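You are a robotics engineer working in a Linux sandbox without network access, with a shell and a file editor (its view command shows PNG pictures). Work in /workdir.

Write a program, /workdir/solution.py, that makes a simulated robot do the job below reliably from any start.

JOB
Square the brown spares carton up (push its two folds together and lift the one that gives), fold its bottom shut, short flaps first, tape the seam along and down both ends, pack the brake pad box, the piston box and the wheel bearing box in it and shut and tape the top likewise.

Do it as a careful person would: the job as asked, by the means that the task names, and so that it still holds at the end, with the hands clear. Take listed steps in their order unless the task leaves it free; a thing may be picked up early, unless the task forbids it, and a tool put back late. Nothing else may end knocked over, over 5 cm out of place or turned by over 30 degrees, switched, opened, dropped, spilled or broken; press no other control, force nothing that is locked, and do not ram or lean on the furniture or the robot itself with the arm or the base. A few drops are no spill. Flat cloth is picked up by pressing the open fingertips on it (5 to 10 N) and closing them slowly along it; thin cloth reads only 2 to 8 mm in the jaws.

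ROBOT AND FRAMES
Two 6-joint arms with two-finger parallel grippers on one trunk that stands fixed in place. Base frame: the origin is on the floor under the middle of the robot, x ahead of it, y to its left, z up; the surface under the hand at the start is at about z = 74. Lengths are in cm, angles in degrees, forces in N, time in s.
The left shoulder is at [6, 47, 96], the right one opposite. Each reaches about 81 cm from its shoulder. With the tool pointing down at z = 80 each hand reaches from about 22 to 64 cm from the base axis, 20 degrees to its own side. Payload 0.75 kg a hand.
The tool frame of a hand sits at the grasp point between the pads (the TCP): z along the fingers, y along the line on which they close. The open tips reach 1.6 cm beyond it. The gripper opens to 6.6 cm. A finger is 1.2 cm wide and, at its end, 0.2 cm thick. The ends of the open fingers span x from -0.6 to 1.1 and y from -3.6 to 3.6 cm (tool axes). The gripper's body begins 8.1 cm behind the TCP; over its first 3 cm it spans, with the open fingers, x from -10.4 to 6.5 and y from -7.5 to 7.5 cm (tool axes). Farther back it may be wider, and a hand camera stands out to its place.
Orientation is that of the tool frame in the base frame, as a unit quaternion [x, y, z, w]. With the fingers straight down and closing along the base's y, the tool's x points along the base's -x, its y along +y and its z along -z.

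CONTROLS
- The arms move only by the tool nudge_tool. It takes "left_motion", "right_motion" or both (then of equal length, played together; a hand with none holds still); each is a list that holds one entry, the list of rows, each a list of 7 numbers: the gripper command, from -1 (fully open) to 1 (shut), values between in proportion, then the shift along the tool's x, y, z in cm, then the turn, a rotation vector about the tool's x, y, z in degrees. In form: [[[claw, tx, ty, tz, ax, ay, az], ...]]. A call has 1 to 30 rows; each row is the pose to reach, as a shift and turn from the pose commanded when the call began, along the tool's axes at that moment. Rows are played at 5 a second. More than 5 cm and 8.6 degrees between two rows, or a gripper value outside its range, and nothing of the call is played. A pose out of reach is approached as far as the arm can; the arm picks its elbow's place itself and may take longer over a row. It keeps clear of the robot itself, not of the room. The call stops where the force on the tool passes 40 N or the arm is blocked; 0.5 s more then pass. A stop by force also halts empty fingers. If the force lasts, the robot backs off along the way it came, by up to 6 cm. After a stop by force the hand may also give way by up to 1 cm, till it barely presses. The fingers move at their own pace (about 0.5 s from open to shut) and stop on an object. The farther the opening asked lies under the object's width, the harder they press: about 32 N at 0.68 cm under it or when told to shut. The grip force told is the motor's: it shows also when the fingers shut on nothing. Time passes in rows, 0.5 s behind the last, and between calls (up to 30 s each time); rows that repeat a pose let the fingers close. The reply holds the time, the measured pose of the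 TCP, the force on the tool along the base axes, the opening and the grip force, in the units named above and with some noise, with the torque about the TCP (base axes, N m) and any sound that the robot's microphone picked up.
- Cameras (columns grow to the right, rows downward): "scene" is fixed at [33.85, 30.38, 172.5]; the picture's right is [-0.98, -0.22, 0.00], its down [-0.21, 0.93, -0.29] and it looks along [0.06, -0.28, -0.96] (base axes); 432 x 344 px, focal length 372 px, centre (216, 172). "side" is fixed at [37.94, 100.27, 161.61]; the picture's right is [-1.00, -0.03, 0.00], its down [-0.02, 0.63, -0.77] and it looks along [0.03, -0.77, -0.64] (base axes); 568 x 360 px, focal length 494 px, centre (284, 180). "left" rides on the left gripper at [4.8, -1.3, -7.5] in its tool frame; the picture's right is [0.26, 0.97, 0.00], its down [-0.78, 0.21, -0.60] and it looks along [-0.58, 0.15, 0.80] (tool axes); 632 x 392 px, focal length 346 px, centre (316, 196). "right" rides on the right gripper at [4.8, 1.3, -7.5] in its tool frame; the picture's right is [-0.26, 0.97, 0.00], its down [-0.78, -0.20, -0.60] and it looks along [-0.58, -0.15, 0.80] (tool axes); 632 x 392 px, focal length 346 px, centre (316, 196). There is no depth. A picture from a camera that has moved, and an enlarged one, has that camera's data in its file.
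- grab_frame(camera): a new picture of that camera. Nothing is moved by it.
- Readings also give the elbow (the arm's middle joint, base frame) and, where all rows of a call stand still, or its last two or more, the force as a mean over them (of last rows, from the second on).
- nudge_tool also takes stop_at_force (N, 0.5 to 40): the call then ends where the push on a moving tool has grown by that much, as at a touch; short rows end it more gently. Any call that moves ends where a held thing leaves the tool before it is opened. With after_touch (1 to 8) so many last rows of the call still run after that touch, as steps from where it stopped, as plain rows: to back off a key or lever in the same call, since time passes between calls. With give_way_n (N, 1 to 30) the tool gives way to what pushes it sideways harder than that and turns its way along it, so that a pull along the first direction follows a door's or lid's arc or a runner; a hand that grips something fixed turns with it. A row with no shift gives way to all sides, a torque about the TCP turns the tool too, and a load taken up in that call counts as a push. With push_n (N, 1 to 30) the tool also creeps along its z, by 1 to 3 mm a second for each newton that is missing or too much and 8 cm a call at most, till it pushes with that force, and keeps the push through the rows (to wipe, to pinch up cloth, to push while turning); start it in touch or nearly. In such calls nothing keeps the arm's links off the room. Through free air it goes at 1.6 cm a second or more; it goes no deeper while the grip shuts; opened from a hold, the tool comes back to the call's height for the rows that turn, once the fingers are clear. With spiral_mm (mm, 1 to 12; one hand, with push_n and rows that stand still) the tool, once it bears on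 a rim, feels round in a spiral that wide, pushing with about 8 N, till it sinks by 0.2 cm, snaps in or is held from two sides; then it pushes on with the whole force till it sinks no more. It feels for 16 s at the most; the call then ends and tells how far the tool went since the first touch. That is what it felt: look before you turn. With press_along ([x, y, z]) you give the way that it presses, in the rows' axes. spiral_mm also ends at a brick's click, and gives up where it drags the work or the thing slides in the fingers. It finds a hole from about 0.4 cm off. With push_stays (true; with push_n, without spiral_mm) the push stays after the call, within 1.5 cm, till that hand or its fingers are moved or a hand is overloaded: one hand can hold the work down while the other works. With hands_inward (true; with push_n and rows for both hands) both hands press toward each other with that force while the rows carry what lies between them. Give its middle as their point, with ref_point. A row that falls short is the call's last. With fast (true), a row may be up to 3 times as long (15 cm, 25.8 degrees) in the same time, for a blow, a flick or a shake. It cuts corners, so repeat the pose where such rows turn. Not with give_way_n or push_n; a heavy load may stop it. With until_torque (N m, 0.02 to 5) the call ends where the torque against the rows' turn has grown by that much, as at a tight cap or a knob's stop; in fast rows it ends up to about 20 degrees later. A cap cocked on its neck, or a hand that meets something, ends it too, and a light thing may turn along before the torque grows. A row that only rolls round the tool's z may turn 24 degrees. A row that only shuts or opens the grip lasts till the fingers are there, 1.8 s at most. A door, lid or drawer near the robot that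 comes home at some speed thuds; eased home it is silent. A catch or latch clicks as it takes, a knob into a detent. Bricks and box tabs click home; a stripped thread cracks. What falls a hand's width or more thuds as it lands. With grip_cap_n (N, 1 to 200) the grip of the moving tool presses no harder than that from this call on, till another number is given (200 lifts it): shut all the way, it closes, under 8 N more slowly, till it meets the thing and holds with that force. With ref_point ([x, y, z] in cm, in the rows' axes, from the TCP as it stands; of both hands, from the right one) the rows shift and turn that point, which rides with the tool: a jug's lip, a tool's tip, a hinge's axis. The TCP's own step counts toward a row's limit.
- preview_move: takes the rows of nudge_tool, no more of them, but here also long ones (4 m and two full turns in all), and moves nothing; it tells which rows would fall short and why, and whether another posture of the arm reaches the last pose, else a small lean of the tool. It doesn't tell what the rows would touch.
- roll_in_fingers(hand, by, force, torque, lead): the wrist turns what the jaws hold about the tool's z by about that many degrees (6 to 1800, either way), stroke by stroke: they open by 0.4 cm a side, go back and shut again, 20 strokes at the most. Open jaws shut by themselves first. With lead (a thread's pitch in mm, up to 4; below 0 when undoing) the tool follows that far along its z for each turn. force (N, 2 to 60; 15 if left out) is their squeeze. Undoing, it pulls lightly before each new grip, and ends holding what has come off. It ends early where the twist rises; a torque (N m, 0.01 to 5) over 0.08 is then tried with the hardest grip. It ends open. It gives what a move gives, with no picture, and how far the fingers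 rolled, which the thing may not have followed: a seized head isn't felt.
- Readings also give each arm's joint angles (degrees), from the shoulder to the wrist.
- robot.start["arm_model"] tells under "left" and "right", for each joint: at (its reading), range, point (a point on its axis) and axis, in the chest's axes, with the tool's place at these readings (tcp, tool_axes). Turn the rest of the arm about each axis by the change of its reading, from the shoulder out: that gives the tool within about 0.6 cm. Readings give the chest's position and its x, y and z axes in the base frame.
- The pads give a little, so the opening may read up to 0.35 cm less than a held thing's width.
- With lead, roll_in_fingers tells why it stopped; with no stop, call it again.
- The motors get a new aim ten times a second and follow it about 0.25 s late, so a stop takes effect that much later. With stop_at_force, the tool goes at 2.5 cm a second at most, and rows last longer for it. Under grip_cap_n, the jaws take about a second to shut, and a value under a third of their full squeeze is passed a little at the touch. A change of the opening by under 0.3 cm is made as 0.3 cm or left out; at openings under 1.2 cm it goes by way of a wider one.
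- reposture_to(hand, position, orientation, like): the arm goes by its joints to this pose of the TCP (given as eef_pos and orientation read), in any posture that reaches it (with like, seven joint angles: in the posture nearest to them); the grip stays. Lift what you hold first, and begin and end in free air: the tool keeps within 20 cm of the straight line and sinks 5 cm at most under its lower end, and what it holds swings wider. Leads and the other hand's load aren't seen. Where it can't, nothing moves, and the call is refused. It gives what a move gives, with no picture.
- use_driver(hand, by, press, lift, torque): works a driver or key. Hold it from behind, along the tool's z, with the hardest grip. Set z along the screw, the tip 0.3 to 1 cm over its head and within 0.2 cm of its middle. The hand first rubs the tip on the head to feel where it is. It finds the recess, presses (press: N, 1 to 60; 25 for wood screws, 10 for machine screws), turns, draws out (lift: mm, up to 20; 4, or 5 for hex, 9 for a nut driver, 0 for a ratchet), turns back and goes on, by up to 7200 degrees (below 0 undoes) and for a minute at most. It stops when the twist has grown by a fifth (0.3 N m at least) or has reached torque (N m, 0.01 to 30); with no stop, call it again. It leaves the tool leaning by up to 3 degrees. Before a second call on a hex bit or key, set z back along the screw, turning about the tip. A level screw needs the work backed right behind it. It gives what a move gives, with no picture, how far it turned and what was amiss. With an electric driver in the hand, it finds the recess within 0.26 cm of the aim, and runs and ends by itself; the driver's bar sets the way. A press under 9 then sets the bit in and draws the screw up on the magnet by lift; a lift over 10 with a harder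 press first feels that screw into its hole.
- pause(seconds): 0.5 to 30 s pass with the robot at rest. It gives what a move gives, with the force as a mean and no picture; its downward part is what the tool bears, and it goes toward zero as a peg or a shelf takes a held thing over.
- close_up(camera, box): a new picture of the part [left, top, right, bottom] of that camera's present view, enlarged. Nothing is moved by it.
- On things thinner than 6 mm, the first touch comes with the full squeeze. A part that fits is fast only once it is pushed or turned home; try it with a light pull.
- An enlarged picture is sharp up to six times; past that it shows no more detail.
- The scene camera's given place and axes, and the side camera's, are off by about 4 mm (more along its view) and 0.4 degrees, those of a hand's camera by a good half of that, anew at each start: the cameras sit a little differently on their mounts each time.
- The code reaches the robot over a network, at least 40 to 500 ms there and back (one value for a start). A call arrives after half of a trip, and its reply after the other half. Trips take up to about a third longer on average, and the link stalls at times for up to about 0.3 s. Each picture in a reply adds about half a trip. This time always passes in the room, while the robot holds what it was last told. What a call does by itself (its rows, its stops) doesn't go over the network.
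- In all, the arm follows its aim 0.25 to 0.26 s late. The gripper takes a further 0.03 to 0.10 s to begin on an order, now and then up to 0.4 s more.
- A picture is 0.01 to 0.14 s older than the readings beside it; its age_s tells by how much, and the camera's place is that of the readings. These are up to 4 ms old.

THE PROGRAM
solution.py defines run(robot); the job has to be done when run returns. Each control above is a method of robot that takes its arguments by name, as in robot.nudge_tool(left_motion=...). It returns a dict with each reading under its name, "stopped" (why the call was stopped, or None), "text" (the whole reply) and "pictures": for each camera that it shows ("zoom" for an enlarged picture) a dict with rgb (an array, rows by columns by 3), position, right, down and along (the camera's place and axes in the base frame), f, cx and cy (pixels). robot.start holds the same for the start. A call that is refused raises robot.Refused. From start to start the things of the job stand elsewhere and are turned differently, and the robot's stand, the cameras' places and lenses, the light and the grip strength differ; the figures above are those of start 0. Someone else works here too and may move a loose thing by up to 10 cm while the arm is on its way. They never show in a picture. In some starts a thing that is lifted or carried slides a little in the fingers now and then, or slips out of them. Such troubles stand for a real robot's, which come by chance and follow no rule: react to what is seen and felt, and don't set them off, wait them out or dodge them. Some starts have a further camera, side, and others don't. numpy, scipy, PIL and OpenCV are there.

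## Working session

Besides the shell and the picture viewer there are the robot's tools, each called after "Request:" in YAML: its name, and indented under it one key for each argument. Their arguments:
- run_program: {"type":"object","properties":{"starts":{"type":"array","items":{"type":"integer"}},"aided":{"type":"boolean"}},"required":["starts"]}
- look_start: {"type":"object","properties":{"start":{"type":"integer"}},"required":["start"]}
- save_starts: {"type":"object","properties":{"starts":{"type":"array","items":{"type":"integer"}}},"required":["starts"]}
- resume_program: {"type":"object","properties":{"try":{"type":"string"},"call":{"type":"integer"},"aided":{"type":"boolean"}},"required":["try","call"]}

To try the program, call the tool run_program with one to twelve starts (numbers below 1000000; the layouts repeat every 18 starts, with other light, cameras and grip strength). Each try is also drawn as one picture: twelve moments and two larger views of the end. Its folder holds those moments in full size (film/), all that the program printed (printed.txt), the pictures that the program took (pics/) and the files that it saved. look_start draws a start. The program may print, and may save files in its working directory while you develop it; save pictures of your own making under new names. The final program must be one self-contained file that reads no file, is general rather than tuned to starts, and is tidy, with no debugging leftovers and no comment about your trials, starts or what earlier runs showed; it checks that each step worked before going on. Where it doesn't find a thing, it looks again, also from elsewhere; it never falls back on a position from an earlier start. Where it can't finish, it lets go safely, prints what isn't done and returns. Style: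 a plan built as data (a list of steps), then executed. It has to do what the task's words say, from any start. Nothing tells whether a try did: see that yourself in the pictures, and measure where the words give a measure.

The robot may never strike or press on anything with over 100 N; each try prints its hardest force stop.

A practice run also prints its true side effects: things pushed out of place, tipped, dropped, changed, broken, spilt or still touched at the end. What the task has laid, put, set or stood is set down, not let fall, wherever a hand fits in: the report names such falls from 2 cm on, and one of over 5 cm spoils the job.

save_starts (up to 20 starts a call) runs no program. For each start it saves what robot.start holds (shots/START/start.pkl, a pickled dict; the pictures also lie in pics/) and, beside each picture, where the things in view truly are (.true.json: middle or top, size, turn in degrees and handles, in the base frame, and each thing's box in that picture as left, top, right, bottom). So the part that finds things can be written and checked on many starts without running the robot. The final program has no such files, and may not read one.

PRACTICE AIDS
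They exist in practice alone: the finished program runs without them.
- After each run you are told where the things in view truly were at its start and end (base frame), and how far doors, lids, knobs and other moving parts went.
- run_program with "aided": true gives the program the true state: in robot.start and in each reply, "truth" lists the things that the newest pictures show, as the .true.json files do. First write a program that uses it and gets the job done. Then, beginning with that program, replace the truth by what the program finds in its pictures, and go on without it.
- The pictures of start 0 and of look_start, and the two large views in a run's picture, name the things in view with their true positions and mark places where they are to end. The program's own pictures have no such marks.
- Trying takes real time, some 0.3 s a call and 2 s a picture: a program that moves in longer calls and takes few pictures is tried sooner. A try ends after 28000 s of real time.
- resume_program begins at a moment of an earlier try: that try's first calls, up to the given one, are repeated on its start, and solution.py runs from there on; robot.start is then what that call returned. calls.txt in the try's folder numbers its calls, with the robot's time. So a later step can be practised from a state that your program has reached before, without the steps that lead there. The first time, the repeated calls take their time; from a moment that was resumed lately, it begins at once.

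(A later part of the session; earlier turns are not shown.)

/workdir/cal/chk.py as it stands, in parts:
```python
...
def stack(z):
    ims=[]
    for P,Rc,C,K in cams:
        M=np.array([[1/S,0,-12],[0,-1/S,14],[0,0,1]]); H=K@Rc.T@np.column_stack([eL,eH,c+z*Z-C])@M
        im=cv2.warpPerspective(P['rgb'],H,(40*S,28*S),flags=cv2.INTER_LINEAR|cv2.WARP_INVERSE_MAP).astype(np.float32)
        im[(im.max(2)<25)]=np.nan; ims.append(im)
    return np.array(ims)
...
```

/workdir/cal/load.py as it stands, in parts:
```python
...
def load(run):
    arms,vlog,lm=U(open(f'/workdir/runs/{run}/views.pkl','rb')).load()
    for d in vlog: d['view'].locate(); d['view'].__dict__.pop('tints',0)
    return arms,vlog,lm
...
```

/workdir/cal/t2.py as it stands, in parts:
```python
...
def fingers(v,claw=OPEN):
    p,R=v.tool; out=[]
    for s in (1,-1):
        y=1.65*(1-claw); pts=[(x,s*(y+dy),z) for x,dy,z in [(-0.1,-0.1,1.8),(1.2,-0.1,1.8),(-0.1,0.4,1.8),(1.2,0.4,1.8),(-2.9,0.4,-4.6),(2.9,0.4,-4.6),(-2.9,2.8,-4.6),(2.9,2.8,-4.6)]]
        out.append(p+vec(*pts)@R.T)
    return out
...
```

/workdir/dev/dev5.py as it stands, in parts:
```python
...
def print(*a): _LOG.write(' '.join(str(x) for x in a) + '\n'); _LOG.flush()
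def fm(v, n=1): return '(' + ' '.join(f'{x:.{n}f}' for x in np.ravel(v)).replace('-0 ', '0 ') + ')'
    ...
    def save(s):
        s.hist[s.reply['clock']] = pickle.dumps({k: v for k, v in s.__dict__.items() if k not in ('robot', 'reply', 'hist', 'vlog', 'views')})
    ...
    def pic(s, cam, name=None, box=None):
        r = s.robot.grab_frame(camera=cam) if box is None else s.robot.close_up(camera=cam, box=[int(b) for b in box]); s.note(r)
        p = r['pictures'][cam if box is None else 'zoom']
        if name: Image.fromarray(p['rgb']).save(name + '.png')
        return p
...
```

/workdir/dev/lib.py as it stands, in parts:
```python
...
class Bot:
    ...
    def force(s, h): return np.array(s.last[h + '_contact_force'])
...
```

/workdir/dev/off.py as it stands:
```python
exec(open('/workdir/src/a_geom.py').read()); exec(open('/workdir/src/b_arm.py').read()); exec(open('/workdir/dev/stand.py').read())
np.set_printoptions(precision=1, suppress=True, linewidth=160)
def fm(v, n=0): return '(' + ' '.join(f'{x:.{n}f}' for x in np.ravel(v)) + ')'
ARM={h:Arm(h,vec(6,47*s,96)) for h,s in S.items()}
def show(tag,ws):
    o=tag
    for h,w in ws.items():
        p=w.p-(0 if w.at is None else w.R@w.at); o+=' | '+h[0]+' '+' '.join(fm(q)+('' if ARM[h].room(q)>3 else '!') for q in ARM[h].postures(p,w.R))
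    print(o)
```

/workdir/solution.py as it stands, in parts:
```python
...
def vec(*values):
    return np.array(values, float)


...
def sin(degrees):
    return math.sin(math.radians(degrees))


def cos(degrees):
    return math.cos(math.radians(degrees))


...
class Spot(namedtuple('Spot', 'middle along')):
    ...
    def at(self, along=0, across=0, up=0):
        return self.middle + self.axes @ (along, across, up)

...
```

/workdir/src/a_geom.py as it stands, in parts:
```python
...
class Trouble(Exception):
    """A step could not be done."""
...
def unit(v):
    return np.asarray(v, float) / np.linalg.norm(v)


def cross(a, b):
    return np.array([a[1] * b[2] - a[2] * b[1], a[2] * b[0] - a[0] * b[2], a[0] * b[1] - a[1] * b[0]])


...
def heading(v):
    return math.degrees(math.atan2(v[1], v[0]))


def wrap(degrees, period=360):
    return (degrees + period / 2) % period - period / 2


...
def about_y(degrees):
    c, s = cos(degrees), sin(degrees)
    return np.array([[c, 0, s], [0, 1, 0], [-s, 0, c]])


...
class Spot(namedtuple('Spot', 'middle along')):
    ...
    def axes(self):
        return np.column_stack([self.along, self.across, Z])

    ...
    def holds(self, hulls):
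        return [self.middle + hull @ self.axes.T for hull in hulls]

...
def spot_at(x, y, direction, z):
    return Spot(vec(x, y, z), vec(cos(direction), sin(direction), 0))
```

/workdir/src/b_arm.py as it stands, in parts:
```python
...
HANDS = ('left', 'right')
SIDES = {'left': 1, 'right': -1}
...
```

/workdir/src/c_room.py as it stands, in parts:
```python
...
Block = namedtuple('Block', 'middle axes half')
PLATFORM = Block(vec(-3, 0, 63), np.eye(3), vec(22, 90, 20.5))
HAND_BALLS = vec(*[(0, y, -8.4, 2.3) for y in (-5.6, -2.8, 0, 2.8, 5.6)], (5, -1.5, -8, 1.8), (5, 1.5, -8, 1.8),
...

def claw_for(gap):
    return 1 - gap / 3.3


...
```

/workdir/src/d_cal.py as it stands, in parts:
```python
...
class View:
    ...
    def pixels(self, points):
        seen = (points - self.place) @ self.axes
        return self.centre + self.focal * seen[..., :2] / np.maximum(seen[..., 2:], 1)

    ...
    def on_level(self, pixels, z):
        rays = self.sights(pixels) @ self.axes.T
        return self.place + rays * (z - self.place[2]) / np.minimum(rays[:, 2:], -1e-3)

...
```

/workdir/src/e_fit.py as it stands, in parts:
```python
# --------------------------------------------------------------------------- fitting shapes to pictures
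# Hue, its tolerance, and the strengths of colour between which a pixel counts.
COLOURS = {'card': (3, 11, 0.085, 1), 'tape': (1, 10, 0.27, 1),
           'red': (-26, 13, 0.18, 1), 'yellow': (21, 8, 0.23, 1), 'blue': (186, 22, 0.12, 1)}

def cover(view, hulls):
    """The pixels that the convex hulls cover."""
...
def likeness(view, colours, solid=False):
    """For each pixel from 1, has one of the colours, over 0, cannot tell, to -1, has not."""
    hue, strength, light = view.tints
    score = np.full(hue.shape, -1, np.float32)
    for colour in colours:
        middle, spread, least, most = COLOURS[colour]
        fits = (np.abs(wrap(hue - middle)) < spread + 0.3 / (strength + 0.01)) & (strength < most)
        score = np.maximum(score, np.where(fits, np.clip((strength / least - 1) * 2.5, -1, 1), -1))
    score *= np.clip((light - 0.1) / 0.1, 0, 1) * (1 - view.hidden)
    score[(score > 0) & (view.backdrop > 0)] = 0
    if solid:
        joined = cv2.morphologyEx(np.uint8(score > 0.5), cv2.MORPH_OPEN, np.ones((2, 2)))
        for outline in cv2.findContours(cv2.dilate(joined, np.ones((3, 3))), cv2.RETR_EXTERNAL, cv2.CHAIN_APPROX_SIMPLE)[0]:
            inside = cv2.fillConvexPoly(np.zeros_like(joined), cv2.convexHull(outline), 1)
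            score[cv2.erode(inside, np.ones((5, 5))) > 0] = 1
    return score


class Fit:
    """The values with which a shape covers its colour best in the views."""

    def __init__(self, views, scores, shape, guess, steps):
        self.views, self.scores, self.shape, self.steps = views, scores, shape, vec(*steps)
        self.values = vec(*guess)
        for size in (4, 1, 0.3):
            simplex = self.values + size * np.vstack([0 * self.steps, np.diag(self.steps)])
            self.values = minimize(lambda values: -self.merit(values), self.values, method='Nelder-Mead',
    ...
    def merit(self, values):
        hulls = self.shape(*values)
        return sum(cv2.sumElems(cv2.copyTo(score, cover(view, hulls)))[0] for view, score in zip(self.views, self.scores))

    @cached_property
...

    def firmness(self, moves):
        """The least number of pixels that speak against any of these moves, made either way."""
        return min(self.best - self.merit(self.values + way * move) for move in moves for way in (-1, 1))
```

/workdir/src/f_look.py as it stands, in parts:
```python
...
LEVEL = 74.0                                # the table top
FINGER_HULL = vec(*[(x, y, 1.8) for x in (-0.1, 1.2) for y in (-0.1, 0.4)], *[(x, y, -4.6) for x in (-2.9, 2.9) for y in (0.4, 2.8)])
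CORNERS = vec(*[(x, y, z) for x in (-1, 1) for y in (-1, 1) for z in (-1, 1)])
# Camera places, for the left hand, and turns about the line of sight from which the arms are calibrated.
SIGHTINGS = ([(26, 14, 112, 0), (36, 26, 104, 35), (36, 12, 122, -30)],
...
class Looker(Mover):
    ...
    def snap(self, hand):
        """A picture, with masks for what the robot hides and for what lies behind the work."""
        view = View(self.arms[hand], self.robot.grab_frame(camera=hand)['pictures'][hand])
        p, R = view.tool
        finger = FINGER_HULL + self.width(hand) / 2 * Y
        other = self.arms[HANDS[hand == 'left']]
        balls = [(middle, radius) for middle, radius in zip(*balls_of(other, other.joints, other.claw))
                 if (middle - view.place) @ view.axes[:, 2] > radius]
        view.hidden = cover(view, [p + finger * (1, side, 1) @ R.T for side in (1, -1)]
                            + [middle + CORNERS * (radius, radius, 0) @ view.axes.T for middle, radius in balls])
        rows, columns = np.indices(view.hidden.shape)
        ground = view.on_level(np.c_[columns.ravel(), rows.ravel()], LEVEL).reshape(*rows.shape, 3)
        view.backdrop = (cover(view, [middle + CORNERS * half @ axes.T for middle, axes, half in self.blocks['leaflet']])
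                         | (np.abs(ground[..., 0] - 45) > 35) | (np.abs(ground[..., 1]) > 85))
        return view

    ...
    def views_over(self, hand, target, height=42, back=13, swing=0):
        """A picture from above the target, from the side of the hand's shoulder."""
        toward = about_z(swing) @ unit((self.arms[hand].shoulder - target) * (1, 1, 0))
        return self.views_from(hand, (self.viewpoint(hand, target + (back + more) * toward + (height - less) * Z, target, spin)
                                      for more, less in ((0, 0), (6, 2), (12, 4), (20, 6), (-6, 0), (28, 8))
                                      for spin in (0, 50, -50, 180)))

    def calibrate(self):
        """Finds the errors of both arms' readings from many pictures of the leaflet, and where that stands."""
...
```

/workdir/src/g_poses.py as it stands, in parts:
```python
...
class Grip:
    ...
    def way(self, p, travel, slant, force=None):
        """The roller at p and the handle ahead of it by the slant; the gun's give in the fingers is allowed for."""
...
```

```bash
cd /workdir; for r in 043 044 047; do echo "### $r"; sed -n '/^FROM=/,$p' runs/${r}_start0/solution.py | tail -22 | cut -c1-260; cat runs/${r}_start0/log.txt | cut -c1-200; done; cat runs/044_start0/calls.txt | tail -12 | cut -c1-150; sed -n 1,25p dev/packsearch.py
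```

```text
### 043
FROM='036_start0'
LEAD=vec(0,0,1.7); TRAIL=vec(1,0,1.7)
def main(b):
    b.zoom('scene',(44,-12,80),25); c,eL,eH=b.cframe(); A=c-10.5*eL; B=c+10.5*eL
    def ways(th,f):
        aA=np.interp(th,[20,90],[22,40]); aC=np.interp(th,[20,90,140],[15,30,40])
        return Way(A+(sin(aA)-0.25)*Z-0.3*sin(th)*eL,leaning(eL,aA),force=-1.5*Z+f*eL,at=LEAD),Way(B+15*(cos(th)*eL+sin(th)*Z)+0.1*eL+np.interp(th,[10,60,90],[-0.35,-0.35,0])*Z,leaning(-eL,aC),force=-f*eL,at=LEAD)
    def arc(ths,fs,**k):
        w=[ways(t,f) for t,f in zip(ths,fs)]; b.go(left=[x[0] for x in w],right=[x[1] for x in w],**k)
    def look(tag): b.zoom('side',c+8*Z,18,tag); b.state(tag,'lr')
    arc([12,16,22,30,40],[10,10,9,8,6],speed=0.8); look('a040')
    arc([50,60,70,80,88],[5,4,3,2,1],speed=1.5); look('a090')
    c,eL,eH=b.cframe(); B=c+10.5*eL
    b.go(left=[Way(A-8*eL+4*Z,None,at=LEAD),Way(A-18*eL+22*Z-5*eH,None,at=LEAD)],right=[ways(88,1)[1]])
    def top(th,v=3,up=0): return Way(B+15*(cos(th)*eL+sin(th)*Z)+(0.6+up)*Z,leaning(-eL,np.interp(th,[90,150],[30,40])),force=-v*Z,at=LEAD)
    for m in (140,165):
        b.go(right=[top(t) for t in np.linspace(95,m,6)],speed=1.5,hold=3); look(f'b{m}a')
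        b.go(right=[top(t) for t in np.linspace(m,90,6)],speed=1.5); b.state('','r')
        b.go(right=[top(90,0,2)],speed=1,hold=5); look(f'b{m}b'); w=b.truth['C left wall']['now']
        if abs(w-90)>20: break
        B=b.cframe()[0]+10.5*eL
        b.go(right=[top(w,0,2),top(w)],speed=1)
resumed 53.6 53.6
[57.7] a040 C(44.5 -6.9 74.3) y-96 t1 W(41.7) b(0 0 0 0) t(0 0 0 0) |l(45.8 3.7 74.2) e(-0.0 0.0 0.0) F(7 2 -2) |r(42.6 -28.8 83.8) e(0.3 0.1 0.5) F(0 -7 0)
[61.2] a090 C(44.6 -6.5 74.5) y-97 t1 W(87.6) b(0 0 0 0) t(0 0 0 0) |l(46.0 4.2 74.4) e(0.2 0.4 0.0) F(1 2 1) |r(43.9 -18.2 89.1) e(0.3 -0.2 0.1) F(-5 -4 1)
[69.0] b140a C(45.3 -1.1 74.2) y-98 t0 W(32.0) b(0 0 0 0) t(0 0 0 0) |l(42.9 22.2 96.3) e(-0.1 0.2 0.3) F(1 0 -2) |r(44.5 -5.8 83.6) e(-0.2 -0.2 -0.7) F(-4 -3 1)
[72.8]  C(45.3 -1.1 74.2) y-98 t0 W(32.0) b(0 0 0 0) t(0 0 0 0) |r(43.2 -17.0 88.9) e(-0.2 -0.0 -0.7) F(4 4 -2)
[75.0] b140b C(45.3 -1.1 74.2) y-98 t0 W(32.0) b(0 0 0 0) t(0 0 0 0) |l(43.0 22.2 96.4) e(-0.0 0.2 0.4) F(2 -1 -1) |r(43.3 -17.0 91.6) e(0.0 -0.1 -0.0) F(0 0 -3)
### 044
FROM='043_start0'
LEAD=vec(0,0,1.7); TRAIL=vec(1,0,1.7)
def main(b):
    b.zoom('scene',(44,-12,80),25); c,eL,eH=b.cframe(); A=c-10.5*eL; B=c+10.5*eL
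    def look(tag): b.zoom('side',c+8*Z,18,tag); b.state(tag,'lr')
    def top(th,v=3,up=0,f=0): return Way(B+15*(cos(th)*eL+sin(th)*Z)+(0.3+up)*Z,leaning(-eL,np.interp(th,[90,150],[30,40])),force=-v*Z-f*eL,at=LEAD)
    L=b.arms['left'].point(LEAD); L[2]=74.55
    b.go(left=[Way(L,leaning(eL,54),force=1*eL,at=LEAD)],right=[top(88,5,0,1)],spin=3); look('a0')
    for th in (94,100,106):
        b.go(right=[top(th,5,0,1)],speed=0.7,hold=1); look(f'a{th:03d}')
resumed 61.2 61.2
[63.8] a0 C(44.5 -6.5 74.5) y-97 t2 W(88.4) b(0 0 0 0) t(0 0 0 0) |l(46.0 4.2 74.6) e(-0.0 0.0 0.0) F(0 1 2) |r(43.5 -17.9 89.1) e(0.3 -0.5 -0.2) F(6 1 5)
[66.2] a094 C(44.5 -6.4 74.5) y-97 t2 W(94.8) b(0 0 0 0) t(0 0 0 0) |l(46.0 4.2 74.6) e(-0.0 0.0 0.0) F(0 0 3) |r(43.7 -16.3 89.1) e(0.3 -0.4 -0.2) F(-2 -4 7)
[68.6] a100 C(44.5 -6.5 74.5) y-97 t2 W(101.4) b(0 0 0 0) t(0 0 0 0) |l(46.0 4.2 74.6) e(-0.0 0.0 0.0) F(0 1 4) |r(43.9 -14.6 89.0) e(0.2 -0.3 -0.1) F(-2 -2 6)
[71.0] a106 C(44.7 -6.4 74.6) y-98 t2 W(106.3) b(0 0 0 0) t(0 0 0 0) |l(46.5 4.7 74.6) e(0.5 0.5 0.0) F(0 4 3) |r(44.1 -13.4 88.7) e(0.3 -0.6 -0.0) F(-5 -7 11)
### 047
FROM='046_start0'
LEAD=vec(0,0,1.7); TRAIL=vec(1,0,1.7)
def main(b):
    c=vec(44.5,-6.4,74); eL=about_z(-97)[:,0]; eH=cross(Z,eL); B=c+10.5*eL; b.ignore.add('piston box')
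    def look(tag): b.zoom('side',c+12*Z,22,tag); b.state(tag,'lr')
    r=21.35; Bh=B+0.75*eH*0; L=b.arms['left'].point(LEAD); Bh=B+((L-B)@eH)*eH; Bh[2]=74.35
    def low(d,f=1.5):
        u=cos(d)*eL-sin(d)*Z; return Way(Bh-r*u+0.1*Z,leaning(eL,54),force=f*u,at=LEAD)
    b.go(left=[low(d) for d in (45,50,55,60)],speed=1); look('a60')
    b.go(left=[low(d,1) for d in np.linspace(55,0,12)],speed=1.5); look('b')
    b.go(left=[Way(Bh-(r+4)*eL+1*Z,None,at=LEAD)]); b.go(right=[Way(B+18*Z,None,at=LEAD)],speed=1,hold=3); look('c')
resumed 71.3 71.3
[73.9] a60 C(46.0 -9.6 82.5) y-105 t54 W(135.0) b(0 0 0 0) t(0 0 0 0) |l(48.0 -3.6 92.5) e(3.1 2.6 -0.5) F(-3 13 2) |r(44.1 -18.2 88.6) e(0.8 -1.3 -0.5) F(-3 -9 9)
[80.3] b C(46.7 -5.0 74.6) y-103 t2 W(83.8) b(0 0 0 0) t(0 0 0 0) |l(47.7 5.7 74.6) e(1.6 1.3 0.1) F(-2 8 4) |r(44.0 -17.7 88.8) e(0.8 -0.8 -0.4) F(0 -3 11)
[84.3] c C(46.1 -4.6 74.2) y-102 t0 W(80.8) b(0 0 0 0) t(0 0 0 0) |l(46.8 8.5 75.5) e(0.2 0.2 0.1) F(4 -2 -4) |r(43.3 -16.8 92.0) e(0.1 0.0 0.0) F(1 1 -3)
34 57.7 s nudge_tool
35 58.0 s close_up
36 61.2 s nudge_tool
37 61.6 s close_up
38 63.8 s nudge_tool
39 64.2 s close_up
40 66.2 s nudge_tool
41 66.6 s close_up
42 68.6 s nudge_tool
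43 69.0 s close_up
44 71.0 s nudge_tool
45 71.3 s close_up
exec(open('/workdir/dev/off.py').read())
from scipy.optimize import minimize
def bx(x0,x1,y0,y1,z0,z1,n=5): return np.array([(x,y,z) for x in np.linspace(x0,x1,n) for y in np.linspace(y0,y1,n) for z in np.linspace(z0,z1,3)])
def cyl(r,z0,z1): return np.array([(r*cos(a),r*sin(a),z) for a in range(0,360,30) for z in np.arange(z0,z1,-1.)])
B=np.vstack([bx(-2,2,-7.5,7.5,-7.2,-9.7),bx(-11.4,-4,-2.5,2.5,-9,-13.3,12),bx(4.2,6.4,-2.4,2.4,-6.8,-9),cyl(3.5,-10,-24),bx(-2.8,2.8,-5.5,5.5,-4.6,-7)])
def clear(p,R):
    P=p+B@R.T   # x=W,y=L,z above table
    inside=np.minimum(7.5-np.abs(P[:,0]),10.5-np.abs(P[:,1])); dz=P[:,2]-17.9
    d=np.where(inside>0,np.hypot(inside,np.maximum(dz,0)),dz)
    return d.min()
def pose(x): return turn(Z,x[2])@turn(X,x[1])@leaning(X,x[0])
rng=np.random.default_rng(0)
for L in (0,3.6,5.6):
  for z in (4.5,5,5.5,6,6.5,7):
    best=None
    for k in range(6):
        x0=vec(rng.uniform(5,35),rng.uniform(-5,20),rng.uniform(-30,30),rng.uniform(0,3))
        r=minimize(lambda x:-clear(vec(x[3],L,z),pose(x)),x0,method='Nelder-Mead',options=dict(maxfev=500,initial_simplex=x0+np.vstack([np.zeros(4),np.diag([8,8,12,1])])))
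        if best is None or r.fun<best.fun: best=r
    r0=minimize(lambda x:-clear(vec(x[2],L,z),pose([x[0],x[1],0])),vec(22,3*L,2),method='Nelder-Mead',options=dict(initial_simplex=vec(22,3*L,2)+np.vstack([np.zeros(3),np.diag([6,6,1])])))
    print(L,z,'%.2f'%-best.fun,fm(best.x,1),'| yaw0 %.2f'%-r0.fun,fm(r0.x,1))
```

```bash
cd /workdir; mv src/g_poses.py old/g_poses.py
cat > src/g_things.py <<'E'

# --------------------------------------------------------------------------- the things of the job
CARTON, GUN, BRAKE, PISTON, BEARING = 'carton', 'tape gun', 'brake pad box', 'piston box', 'wheel bearing box'
BOXES = {BRAKE: ('red', (9, 5, 3)), PISTON: ('blue', (7.5, 5.4, 5.2)), BEARING: ('yellow', (8, 4.6, 2.8))}
LYING, BOTTOM_UP, UPRIGHT = 'lying', 'bottom up', 'upright'
MIDDLES = {BOTTOM_UP: 12.55, UPRIGHT: 5.35}         # height of the middle of the standing carton's walls
FLAPS = {'open': (0, 0, 0), 'shorts in': (65, 0, 0), 'front in': (84, 28, 0), 'folded': (84, 28, 28), 'shut': (90, 90, 90)}
FLAT = 2                                            # the angle between the walls of the flat carton
GUN_MASS, GUN_MIDDLE, ROLLER = 0.4, vec(11, 1.5, 2.9), vec(23.75, -3.55, 2.9)

Form = namedtuple('Form', 'stance state')           # of the carton; the state is the walls' angle, or that of the upper flaps


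def carton_shape(wall=90, upper=FLAPS['open'], lower=FLAPS['open']):
    """Walls and flaps of the standing carton, about its middle. Flap angles: short flaps, front flap, back flap."""
    slant = 7.5 * vec(cos(wall), sin(wall), 0)
    folds = [-10.5 * X - slant, 10.5 * X - slant, 10.5 * X + slant, -10.5 * X + slant]
    panels = []
    for k, (which, half) in enumerate(((1, 5.05), (0, 4.7), (2, 5.05), (0, 4.7))):
        start, end = folds[k], folds[(k + 1) % 4]
        along = unit(end - start)
        out = cross(along, Z)
        panels.append([fold + up * half * Z + face * out for fold in (start, end) for up in (-1, 1) for face in (0, 0.35)])
        for up, angle in ((1, upper[which]), (-1, lower[which])):
            flap, normal = up * Z * cos(angle) - out * sin(angle), up * Z * sin(angle) + out * cos(angle)
            panels.append([edge + 0.17 * out + up * half * Z + reach * flap + face * normal
                           for edge in (start + 0.1 * along, end - 0.1 * along) for reach in (0, 7.5) for face in (-0.17, 0.17)])
    return np.array(panels)


def carton_forms():
    forms = {Form(LYING, wall): carton_shape(wall)[..., [0, 2, 1]] + (0.35 + 7.5 * sin(wall)) * Z
             for wall in (FLAT, 12, 22, 32, 44, 56, 68, 80, 90)}
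    for state, angles in FLAPS.items():
        forms[Form(BOTTOM_UP, state)] = carton_shape(upper=angles) + MIDDLES[BOTTOM_UP] * Z
        forms[Form(UPRIGHT, state)] = carton_shape(upper=angles, lower=FLAPS['shut']) + MIDDLES[UPRIGHT] * Z
    return forms


def box_forms(size):
    """A box on its bottom, its side or its end, by its length, width and height."""
    length, width, height = size
    sizes = [size, (width, height, length)] + [(length, height, width)] * (width - height > 0.5)
    return {size: [(CORNERS + Z) * size / 2] for size in sizes}


def gun_forms():
    """Handle, roll and running tape of the gun on its side. Its axes run from the handle to the roller, and to the roll's side."""
    ring = [(13 + 5 * cos(a), 2.95 + 5 * sin(a)) for a in range(0, 360, 15)]
    prisms = [vec(*[(u, v, w) for u, v in outline for w in (0.5, 5.3)]) for outline in (ring, [(16.6, 6.4), (23, -4.2)])]
    return {LYING: [CORNERS * (6, 1, 1.6) + 2.9 * Z, *prisms]}


def balls_in(name, form):
    """Balls that fill a thing that can be held, in its own axes."""
    if name in BOXES:
        length, width, height = form
        return vec(*[(u * length, 0, height / 2, math.hypot(width, height) / 2) for u in (-0.3, 0, 0.3)])
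    return vec(*[(u, 0, 2.9, 1.9) for u in (-4.5, -1.5, 1.5, 4.5)], (8, 0, 1.4, 2.6), (17, -1, 1.4, 2.6), (20, -2, 1.4, 2.2),
               *[(13 + 2.6 * cos(a), 2.95 + 2.6 * sin(a), 2.9, 3.2) for a in range(0, 360, 60)],
               *[(23, -3, w, 1.7) for w in (1.3, 2.9, 4.5)])


class Thing:
    """Something of the job: its colours, the shapes of its forms, and how it was last seen."""

    def __init__(self, name, colours, forms, directions):
        self.name, self.colours, self.forms, self.directions = name, colours, forms, directions
        self.spot, self.form = None, next(iter(forms))
        self.fresh = False                  # whether it was left alone since it was seen

    @property
    def shape(self):
        return self.forms[self.form]


class Hold(namedtuple('Hold', 'thing origin axes')):
    """How a thing sits in the fingers: its own origin and axes in the tool's."""

    def points(self, own):
        return self.origin + own @ self.axes.T

    def moved(self, x, z, swing):
        return Hold(self.thing, vec(x, 0, z) + about_y(swing) @ self.origin, about_y(swing) @ self.axes)

    @property
    def pivot(self):
        """The angle by which the thing hangs from the fingers."""
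        return heading((-self.axes[0, 0], self.axes[2, 0]))

    @cached_property
    def balls(self):
        own = balls_in(self.thing.name, self.thing.form)
        return np.c_[self.points(own[:, :3]), own[:, 3]]


def blocks_round(spot, hulls):
    return [Block(spot.at(*(hull.max(0) + hull.min(0)) / 2), spot.axes, np.ptp(hull, axis=0) / 2) for hull in hulls]
E
cat > src/h_find.py <<'E'

# --------------------------------------------------------------------------- finding things
# Places on the table to look at, in two rounds.
SURVEY = ([('right', 44, -52), ('left', 42, -2), ('left', 50, 16), ('left', 42, 34), ('right', 42, -16)],
          [('right', 56, -32), ('right', 34, -64), ('left', 32, 14), ('left', 56, 36), ('right', 54, 0)])
GRID = np.stack([*np.mgrid[10:80, -70:75], np.full((70, 145), LEVEL)], axis=-1)


class Watcher(Looker):
    """Finds the things of the job by fitting their shapes to pictures of the hand cameras."""

    def __init__(self, robot):
        super().__init__(robot)
        things = [Thing(CARTON, ['card'], carton_forms(), range(-160, -10, 20)),
                  Thing(GUN, ['red', 'tape'], gun_forms(), range(-180, 180, 20)),
                  *[Thing(name, [colour], box_forms(size), range(0, 180, 30)) for name, (colour, size) in BOXES.items()]]
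        self.things = {thing.name: thing for thing in things}
        self.carton, self.gun = things[:2]
        self.bare = np.zeros(GRID.shape[:2], bool)

    def put(self, thing, spot, form=None):
        thing.spot, thing.form = spot, form or thing.form
        self.blocks[thing.name] = blocks_round(spot, thing.shape)

    def scores(self, thing, views):
        """How each pixel speaks for the thing; those of the other things do not speak."""
        others = [hull for name in self.things if name != thing.name for hull in hulls_of(self.blocks.get(name, []), 0.3)]
        return [likeness(view, thing.colours, thing.name in BOXES) * (1 - cover(view, others)) for view in views]

    def match(self, thing, views, forms):
        """Tries the forms where the thing was, and then wherever its colour shows. Tells whether one fits."""
        scores = self.scores(thing, views)

        def shape(form, x, y, direction):
            return spot_at(x, y, direction, LEVEL).holds(thing.forms[form])

        def guesses():
            if thing.spot:
                yield *thing.spot.middle[:2], heading(thing.spot.along)
            middle = LEVEL + np.vstack(thing.forms[forms[0]])[:, 2].mean()
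            yield from sorted(((*view.on_level(patch[None], middle)[0, :2], direction) for view, score in zip(views, scores)
                               for patch in patches(score) for direction in thing.directions),
                              key=lambda guess: -merit(views, scores, shape(forms[0], *guess)))[:4]

        for guess in guesses():
            fits = {form: Fit(views, scores, partial(shape, form), guess, (1, 1, 4)) for form in forms}
            form = max(fits, key=lambda form: fits[form].best)
            if self.convinces(thing, form, fits):
                self.put(thing, spot_at(*fits[form].values, LEVEL), form)
                thing.fresh = True
                return True
        return False

    def convinces(self, thing, form, fits):
        return fits[form].misfit < 0.12 and fits[form].firmness((0.6, 0.6, 4)) > 10

    def survey(self, things=None):
        """Looks the table over till the things are found."""
        missing, views = list(things or self.things.values()), []
        for places in SURVEY:
            for hand, x, y in places:
                if not self.arms[hand].hold and not self.arms[hand].force.any():
                    views += self.views_over(hand, vec(x, y, LEVEL))
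            missing = [thing for thing in missing if not self.match(thing, views, self.forms_of(thing))]
            self.map_table(views)
            if not missing:
                self.blocks.pop('unknown', None)
                return views
        raise Trouble(f'the {missing[0].name} was not found')

    def forms_of(self, thing):
        """The forms that a thing may have by now, the expected one first."""
        if thing is self.carton and thing.spot is None:
            return [thing.form]
        return sorted((form for form in thing.forms if thing is not self.carton or form.stance == thing.form.stance),
                      key=lambda form: form != thing.form)

    def locate(self, thing, hands=HANDS):
        """Looks at a thing from above, and elsewhere if it is not there. Returns the views."""
        for swing, height in ((0, 40), (-35, 46)):
            target = thing.spot.at(*np.vstack(thing.shape).mean(0))
            views = [view for hand in hands for view in self.views_over(hand, target, height, 15, swing * SIDES[hand])]
            if views and self.match(thing, views, self.forms_of(thing)):
                return views
        return self.survey([thing])

    def see(self, thing, hands=HANDS):
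        if not thing.fresh:
            self.locate(thing, hands)

    def confirm(self, thing, *hands):
        """Checks, from where the hands stand, that a thing has not been moved."""
        views, play = [self.snap(hand) for hand in hands], cv2.getStructuringElement(cv2.MORPH_ELLIPSE, (35, 35))
        thing.fresh, wrong, seen = False, 0, 0
        for view, score in zip(views, self.scores(thing, views)):
            inside = cover(view, thing.spot.holds(thing.shape))
            wrong += (score[cv2.erode(inside, play) > 0] < -0.5).sum() + (score[cv2.dilate(inside, play) == 0] > 0.5).sum()
            seen += (np.abs(score[inside > 0]) > 0.5).sum()
        self.judge(thing, wrong, seen)

    def judge(self, thing, wrong, seen):
        if wrong > 0.05 * seen + 100:
            raise Trouble(f'the {thing.name} is not where it was seen')

    def see_hold(self, hand):
        """Finds how the held thing sits now: it may have slid and swung between the pads."""
        arm, view = self.arms[hand], self.snap(hand)
        hold, (p, R) = arm.hold, view.tool
        if self.width(hand) < 1:
            raise Trouble(f'the {hold.thing.name} has slipped from the fingers')
        fit = Fit([view], self.scores(hold.thing, [view]),
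                  lambda *values: [p + hold.moved(*values).points(hull) @ R.T for hull in hold.thing.shape], (0, 0, 0), (0.3, 0.3, 3))
        self.last_fit = fit
        if fit.misfit > 0.2:
            raise Trouble(f'the {hold.thing.name} could not be made out in the fingers')
        arm.hold = hold.moved(*fit.values)
        return fit.values

    def map_table(self, views):
        """Notes where the table top shows, or has a thing of the job on it."""
        for view in views:
            _, strength, light = view.tints
            plain = (strength < 0.06) & (light > 0.8) & (view.hidden == 0) & (view.backdrop == 0)
            plain = np.uint8(plain) | cover(view, [hull for name in self.things for hull in hulls_of(self.blocks.get(name, []), 1)])
            self.bare |= cv2.remap(plain, np.float32(view.pixels(GRID)), None, cv2.INTER_NEAREST) > 0

    def table_round(self, points):
        """How far the table is known to reach beyond all of these points."""
        patch = cv2.connectedComponents(cv2.morphologyEx(np.uint8(self.bare), cv2.MORPH_CLOSE, np.ones((3, 3))))[1]
        table = np.pad(np.uint8(patch == np.bincount(patch[patch > 0]).argmax()), 1)
        cells = np.clip(np.rint(points - GRID[0, 0])[:, :2].astype(int) + 1, 0, np.array(table.shape) - 1)
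        return cv2.distanceTransform(table, cv2.DIST_L2, 5)[tuple(cells.T)].min()
E
python3 - <<'E'
def sub(path, a, b, n=1):
    s=open(path).read(); assert a in s, (path,a); open(path,'w').write(s.replace(a,b,n))
F='/workdir/src/e_fit.py'
sub(F,'''class Fit:''','''def patches(score):
    """The middles of the largest patches of a colour."""
    _, _, stats, middles = cv2.connectedComponentsWithStats(np.uint8(score > 0.5))
    return [middles[k] for k in 1 + np.argsort(-stats[1:, cv2.CC_STAT_AREA])[:3] if stats[k, cv2.CC_STAT_AREA] > 200]


def merit(views, scores, hulls):
    return sum(cv2.sumElems(cv2.copyTo(score, cover(view, hulls)))[0] for view, score in zip(views, scores))


class Fit:''')
sub(F,'''        hulls = self.shape(*values)
        return sum(cv2.sumElems(cv2.copyTo(score, cover(view, hulls)))[0] for view, score in zip(self.views, self.scores))
''','''        return merit(self.views, self.scores, self.shape(*values))
''')
sub(F,'''    def firmness(self, moves):
        """The least number of pixels that speak against any of these moves, made either way."""
        return min(self.best - self.merit(self.values + way * move) for move in moves for way in (-1, 1))''','''    def firmness(self, changes):
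        """The least number of pixels that speak against changing any one value by that much."""
        return min(self.best - self.merit(self.values + way * change) for change in np.diag(changes) for way in (-1, 1))''')
sub(F,'''# Hue, its tolerance, and the strengths of colour between which a pixel counts.
COLOURS = {'card': (3, 11, 0.085, 1), 'tape': (1, 10, 0.27, 1),
           'red': (-26, 13, 0.18, 1), 'yellow': (21, 8, 0.23, 1), 'blue': (186, 22, 0.12, 1)}''','''# Hue, its tolerance, and the strength of colour from which a pixel counts.
COLOURS = {'card': (3, 11, 0.085), 'tape': (1, 10, 0.27), 'red': (-26, 13, 0.18), 'yellow': (21, 8, 0.23), 'blue': (186, 22, 0.12)}''')
sub(F,"middle, spread, least, most =","middle, spread, least =")
sub(F,"fits = (np.abs(wrap(hue - middle)) < spread + 0.3 / (strength + 0.01)) & (strength < most)","fits = np.abs(wrap(hue - middle)) < spread + 0.3 / (strength + 0.01)")
L='/workdir/src/f_look.py'
sub(L,"CORNERS = vec(*[(x, y, z) for x in (-1, 1) for y in (-1, 1) for z in (-1, 1)])\n","")
sub(L,"(cover(view, [middle + CORNERS * half @ axes.T for middle, axes, half in self.blocks['leaflet']])\n                         | (np.abs(ground[..., 0] - 45) > 35) | (np.abs(ground[..., 1]) > 85))","cover(view, hulls_of(self.blocks['leaflet'])) | (np.abs(ground[..., :2] - (45, 0)) > (35, 85)).any(-1)")
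C='/workdir/src/c_room.py'
sub(C,"PLATFORM = ","CORNERS = vec(*[(x, y, z) for x in (-1, 1) for y in (-1, 1) for z in (-1, 1)])\nPLATFORM = ")
sub(C,"def claw_for(",'''def hulls_of(blocks, more=0):
    return [middle + CORNERS * (half + more) @ axes.T for middle, axes, half in blocks]


def claw_for(''')
E
cat > dev/e54.py <<'E'
TOP=Watcher
def main(b):
    b.tag='cal'; b.calibrate(); b.save(); b.tag='sur'
    for a in b.arms.values(): print(fm(a.offset,2),fm(a.mount,2),fm(a.shift,2))
    try: b.survey()
    finally: b.errors(); b.save(); b.pic('scene','scene')
E
```

```text
(no output)
```

```bash
cd /workdir; grep -n "def uframe\|def sframe\|def gunframe\|def roller_true\|def gunrel" -A6 dev/dev4.py | cut -c1-240; python3 - <<'E'
import json
for t in json.load(open('/workdir/shots/0/pics/000_scene.true.json')): 
    t.pop('box',0); print(str(t)[:230])
E
```

```text
Traceback (most recent call last):
  File "<stdin>", line 3, in <module>
AttributeError: 'str' object has no attribute 'pop'
```

```bash
cd /workdir; grep -h -n "def uframe\|def sframe\|def gunframe\|def roller_true\|def gunrel" -A4 dev/*.py | cut -c1-260 | head -40; python3 - <<'E'
import json
d=json.load(open('/workdir/shots/0/pics/000_scene.true.json'))
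for t in d['things']: 
    t.pop('box',0); print(str(t)[:200].replace('brown spares carton','C'))
E
```

```text
1:def gunframe(b):
2-    t=b.truth['red tape gun']; return vec(*t['handles'][0]),vec(*t['centre']),t
3:def gunrel(b,tag=''):
4-    H,C,t=gunframe(b); p,R=b.arms['right'].pose
5-    h=R.T@(H-p); d=R.T@(C-H)
6-    print(f'  gun {tag} h{fm(h)} piv {math.degrees(math.atan2(d[2],-d[0])):.0f} wob {math.degrees(math.asin(d[1]/np.linalg.norm(d)))-10.25:.1f} yaw{t["yaw"]} tilt{t["tilt"]} z{t["foot_top_z"]} w{b.width("right")} M{b.reply["right_moment"]}')
7-def gunmodel(b):
--
19:def roller_true(b):
20-    H,C,t=gunframe(b); p,R=b.arms['right'].pose; d=unit(C-H); w=unit(cross(d,R[:,1])); u=turn(w,-10.25)@d; v=cross(w,u)
21-    return H+23.75*u-3.55*v,u,v,w
22-class Tape:
23-    def __init__(s,b):
--
2:def sframe(b):
3-    T=b.truth; f=vec(*T['C']['centre']); eL=about_z(T['C']['yaw'])[:,0]
4-    if eL[1]>0: eL=-eL
5-    eW=cross(Z,eL); k=vec(*T['C back wall']['centre']) if 'centre' in T['C back wall'] else None
6-    s=1 if (k-f)@eW>0 else -1; w=T['C left wall']['now']
--
48:def uframe(b):
49-    M,eL,eW=sframe(b); M[2]=74; return M,eL,eW
{'name': 'C', 'centre': [44.7, -6.8, 74.2], 'size': [21.0, 10.1, 0.4], 'yaw': -95.0, 'tilt': 0, 'foot_top_z': [74.0, 74.3]}
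{'name': 'brake pad box', 'centre': [35.7, 30.8, 75.5], 'size': [9.0, 5.0, 3.0], 'yaw': -66.0, 'tilt': 0, 'foot_top_z': [74.0, 77.0]}
{'name': 'C inside', 'top': [40.2, -6.5, 81.8], 'size': [19.8, 13.8], 'yaw': -95.0}
{'name': 'piston box', 'centre': [56.8, 17.9, 76.6], 'size': [7.5, 5.4, 5.2], 'yaw': -100.0, 'tilt': 0, 'foot_top_z': [74.0, 79.2]}
{'name': 'wheel bearing box', 'centre': [49.8, 30.1, 75.4], 'size': [8.0, 4.6, 2.8], 'yaw': -20.0, 'tilt': 0, 'foot_top_z': [74.0, 76.8]}
{'name': 'C left bottom flap', 'centre': [36.5, -3.1, 74.8], 'handles': [[33.3, -5.2, 74.9]], 'moves': 'turns', 'axis': [-0.09, -1.0, 0.03], 'pivot': [40.3, -3.4, 74.8], 'now': 0.0, 
{'name': 'C front bottom flap', 'centre': [35.8, -6.1, 74.2], 'handles': [[33.1, -2.4, 74.2]], 'moves': 'turns', 'axis': [0.09, 1.0, 0.0], 'pivot': [39.6, -6.4, 74.2], 'now': 0.0, 's
{'name': 'C left wall', 'centre': [44.9, -3.8, 74.8], 'moves': 'turns', 'axis': [-1.0, 0.09, 0.0], 'pivot': [44.3, -11.3, 74.9], 'now': 2.0, 'shut_open': [90.0, 0.0]}
{'name': 'C back bottom flap', 'centre': [34.5, -21.0, 75.1], 'handles': [[31.2, -24.1, 75.1]], 'moves': 'turns', 'axis': [-0.09, -1.0, 0.0], 'pivot': [38.3, -21.3, 75.1], 'now': 0.0
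{'name': 'C back wall', 'centre': [43.3, -21.8, 75.1], 'moves': 'turns', 'axis': [-1.0, 0.09, 0.0], 'pivot': [42.4, -32.2, 74.9], 'now': 178.0, 'shut_open': [90.0, 0.0]}
{'name': 'C left top flap', 'centre': [53.4, -4.6, 74.8], 'handles': [[56.3, -4.9, 74.8]], 'moves': 'turns', 'axis': [0.09, 1.0, -0.03], 'pivot': [49.6, -4.3, 74.8], 'now': 0.0, 'shu
{'name': 'C front top flap', 'centre': [53.5, -7.6, 74.2], 'handles': [[56.5, -7.9, 74.2]], 'moves': 'turns', 'axis': [-0.09, -1.0, 0.0], 'pivot': [49.7, -7.3, 74.2], 'now': 0.0, 'sh
{'name': 'C back top flap', 'centre': [52.2, -22.6, 75.1], 'handles': [[55.2, -22.8, 75.1]], 'moves': 'turns', 'axis': [0.09, 1.0, 0.0], 'pivot': [48.4, -22.2, 75.1], 'now': 0.0, 'sh
{'name': 'leaflet', 'centre': [71.5, -12.5, 87.3], 'size': [42.0, 19.3, 26.5], 'yaw': -109.0, 'tilt': 0, 'foot_top_z': [74.0, 100.5]}
```

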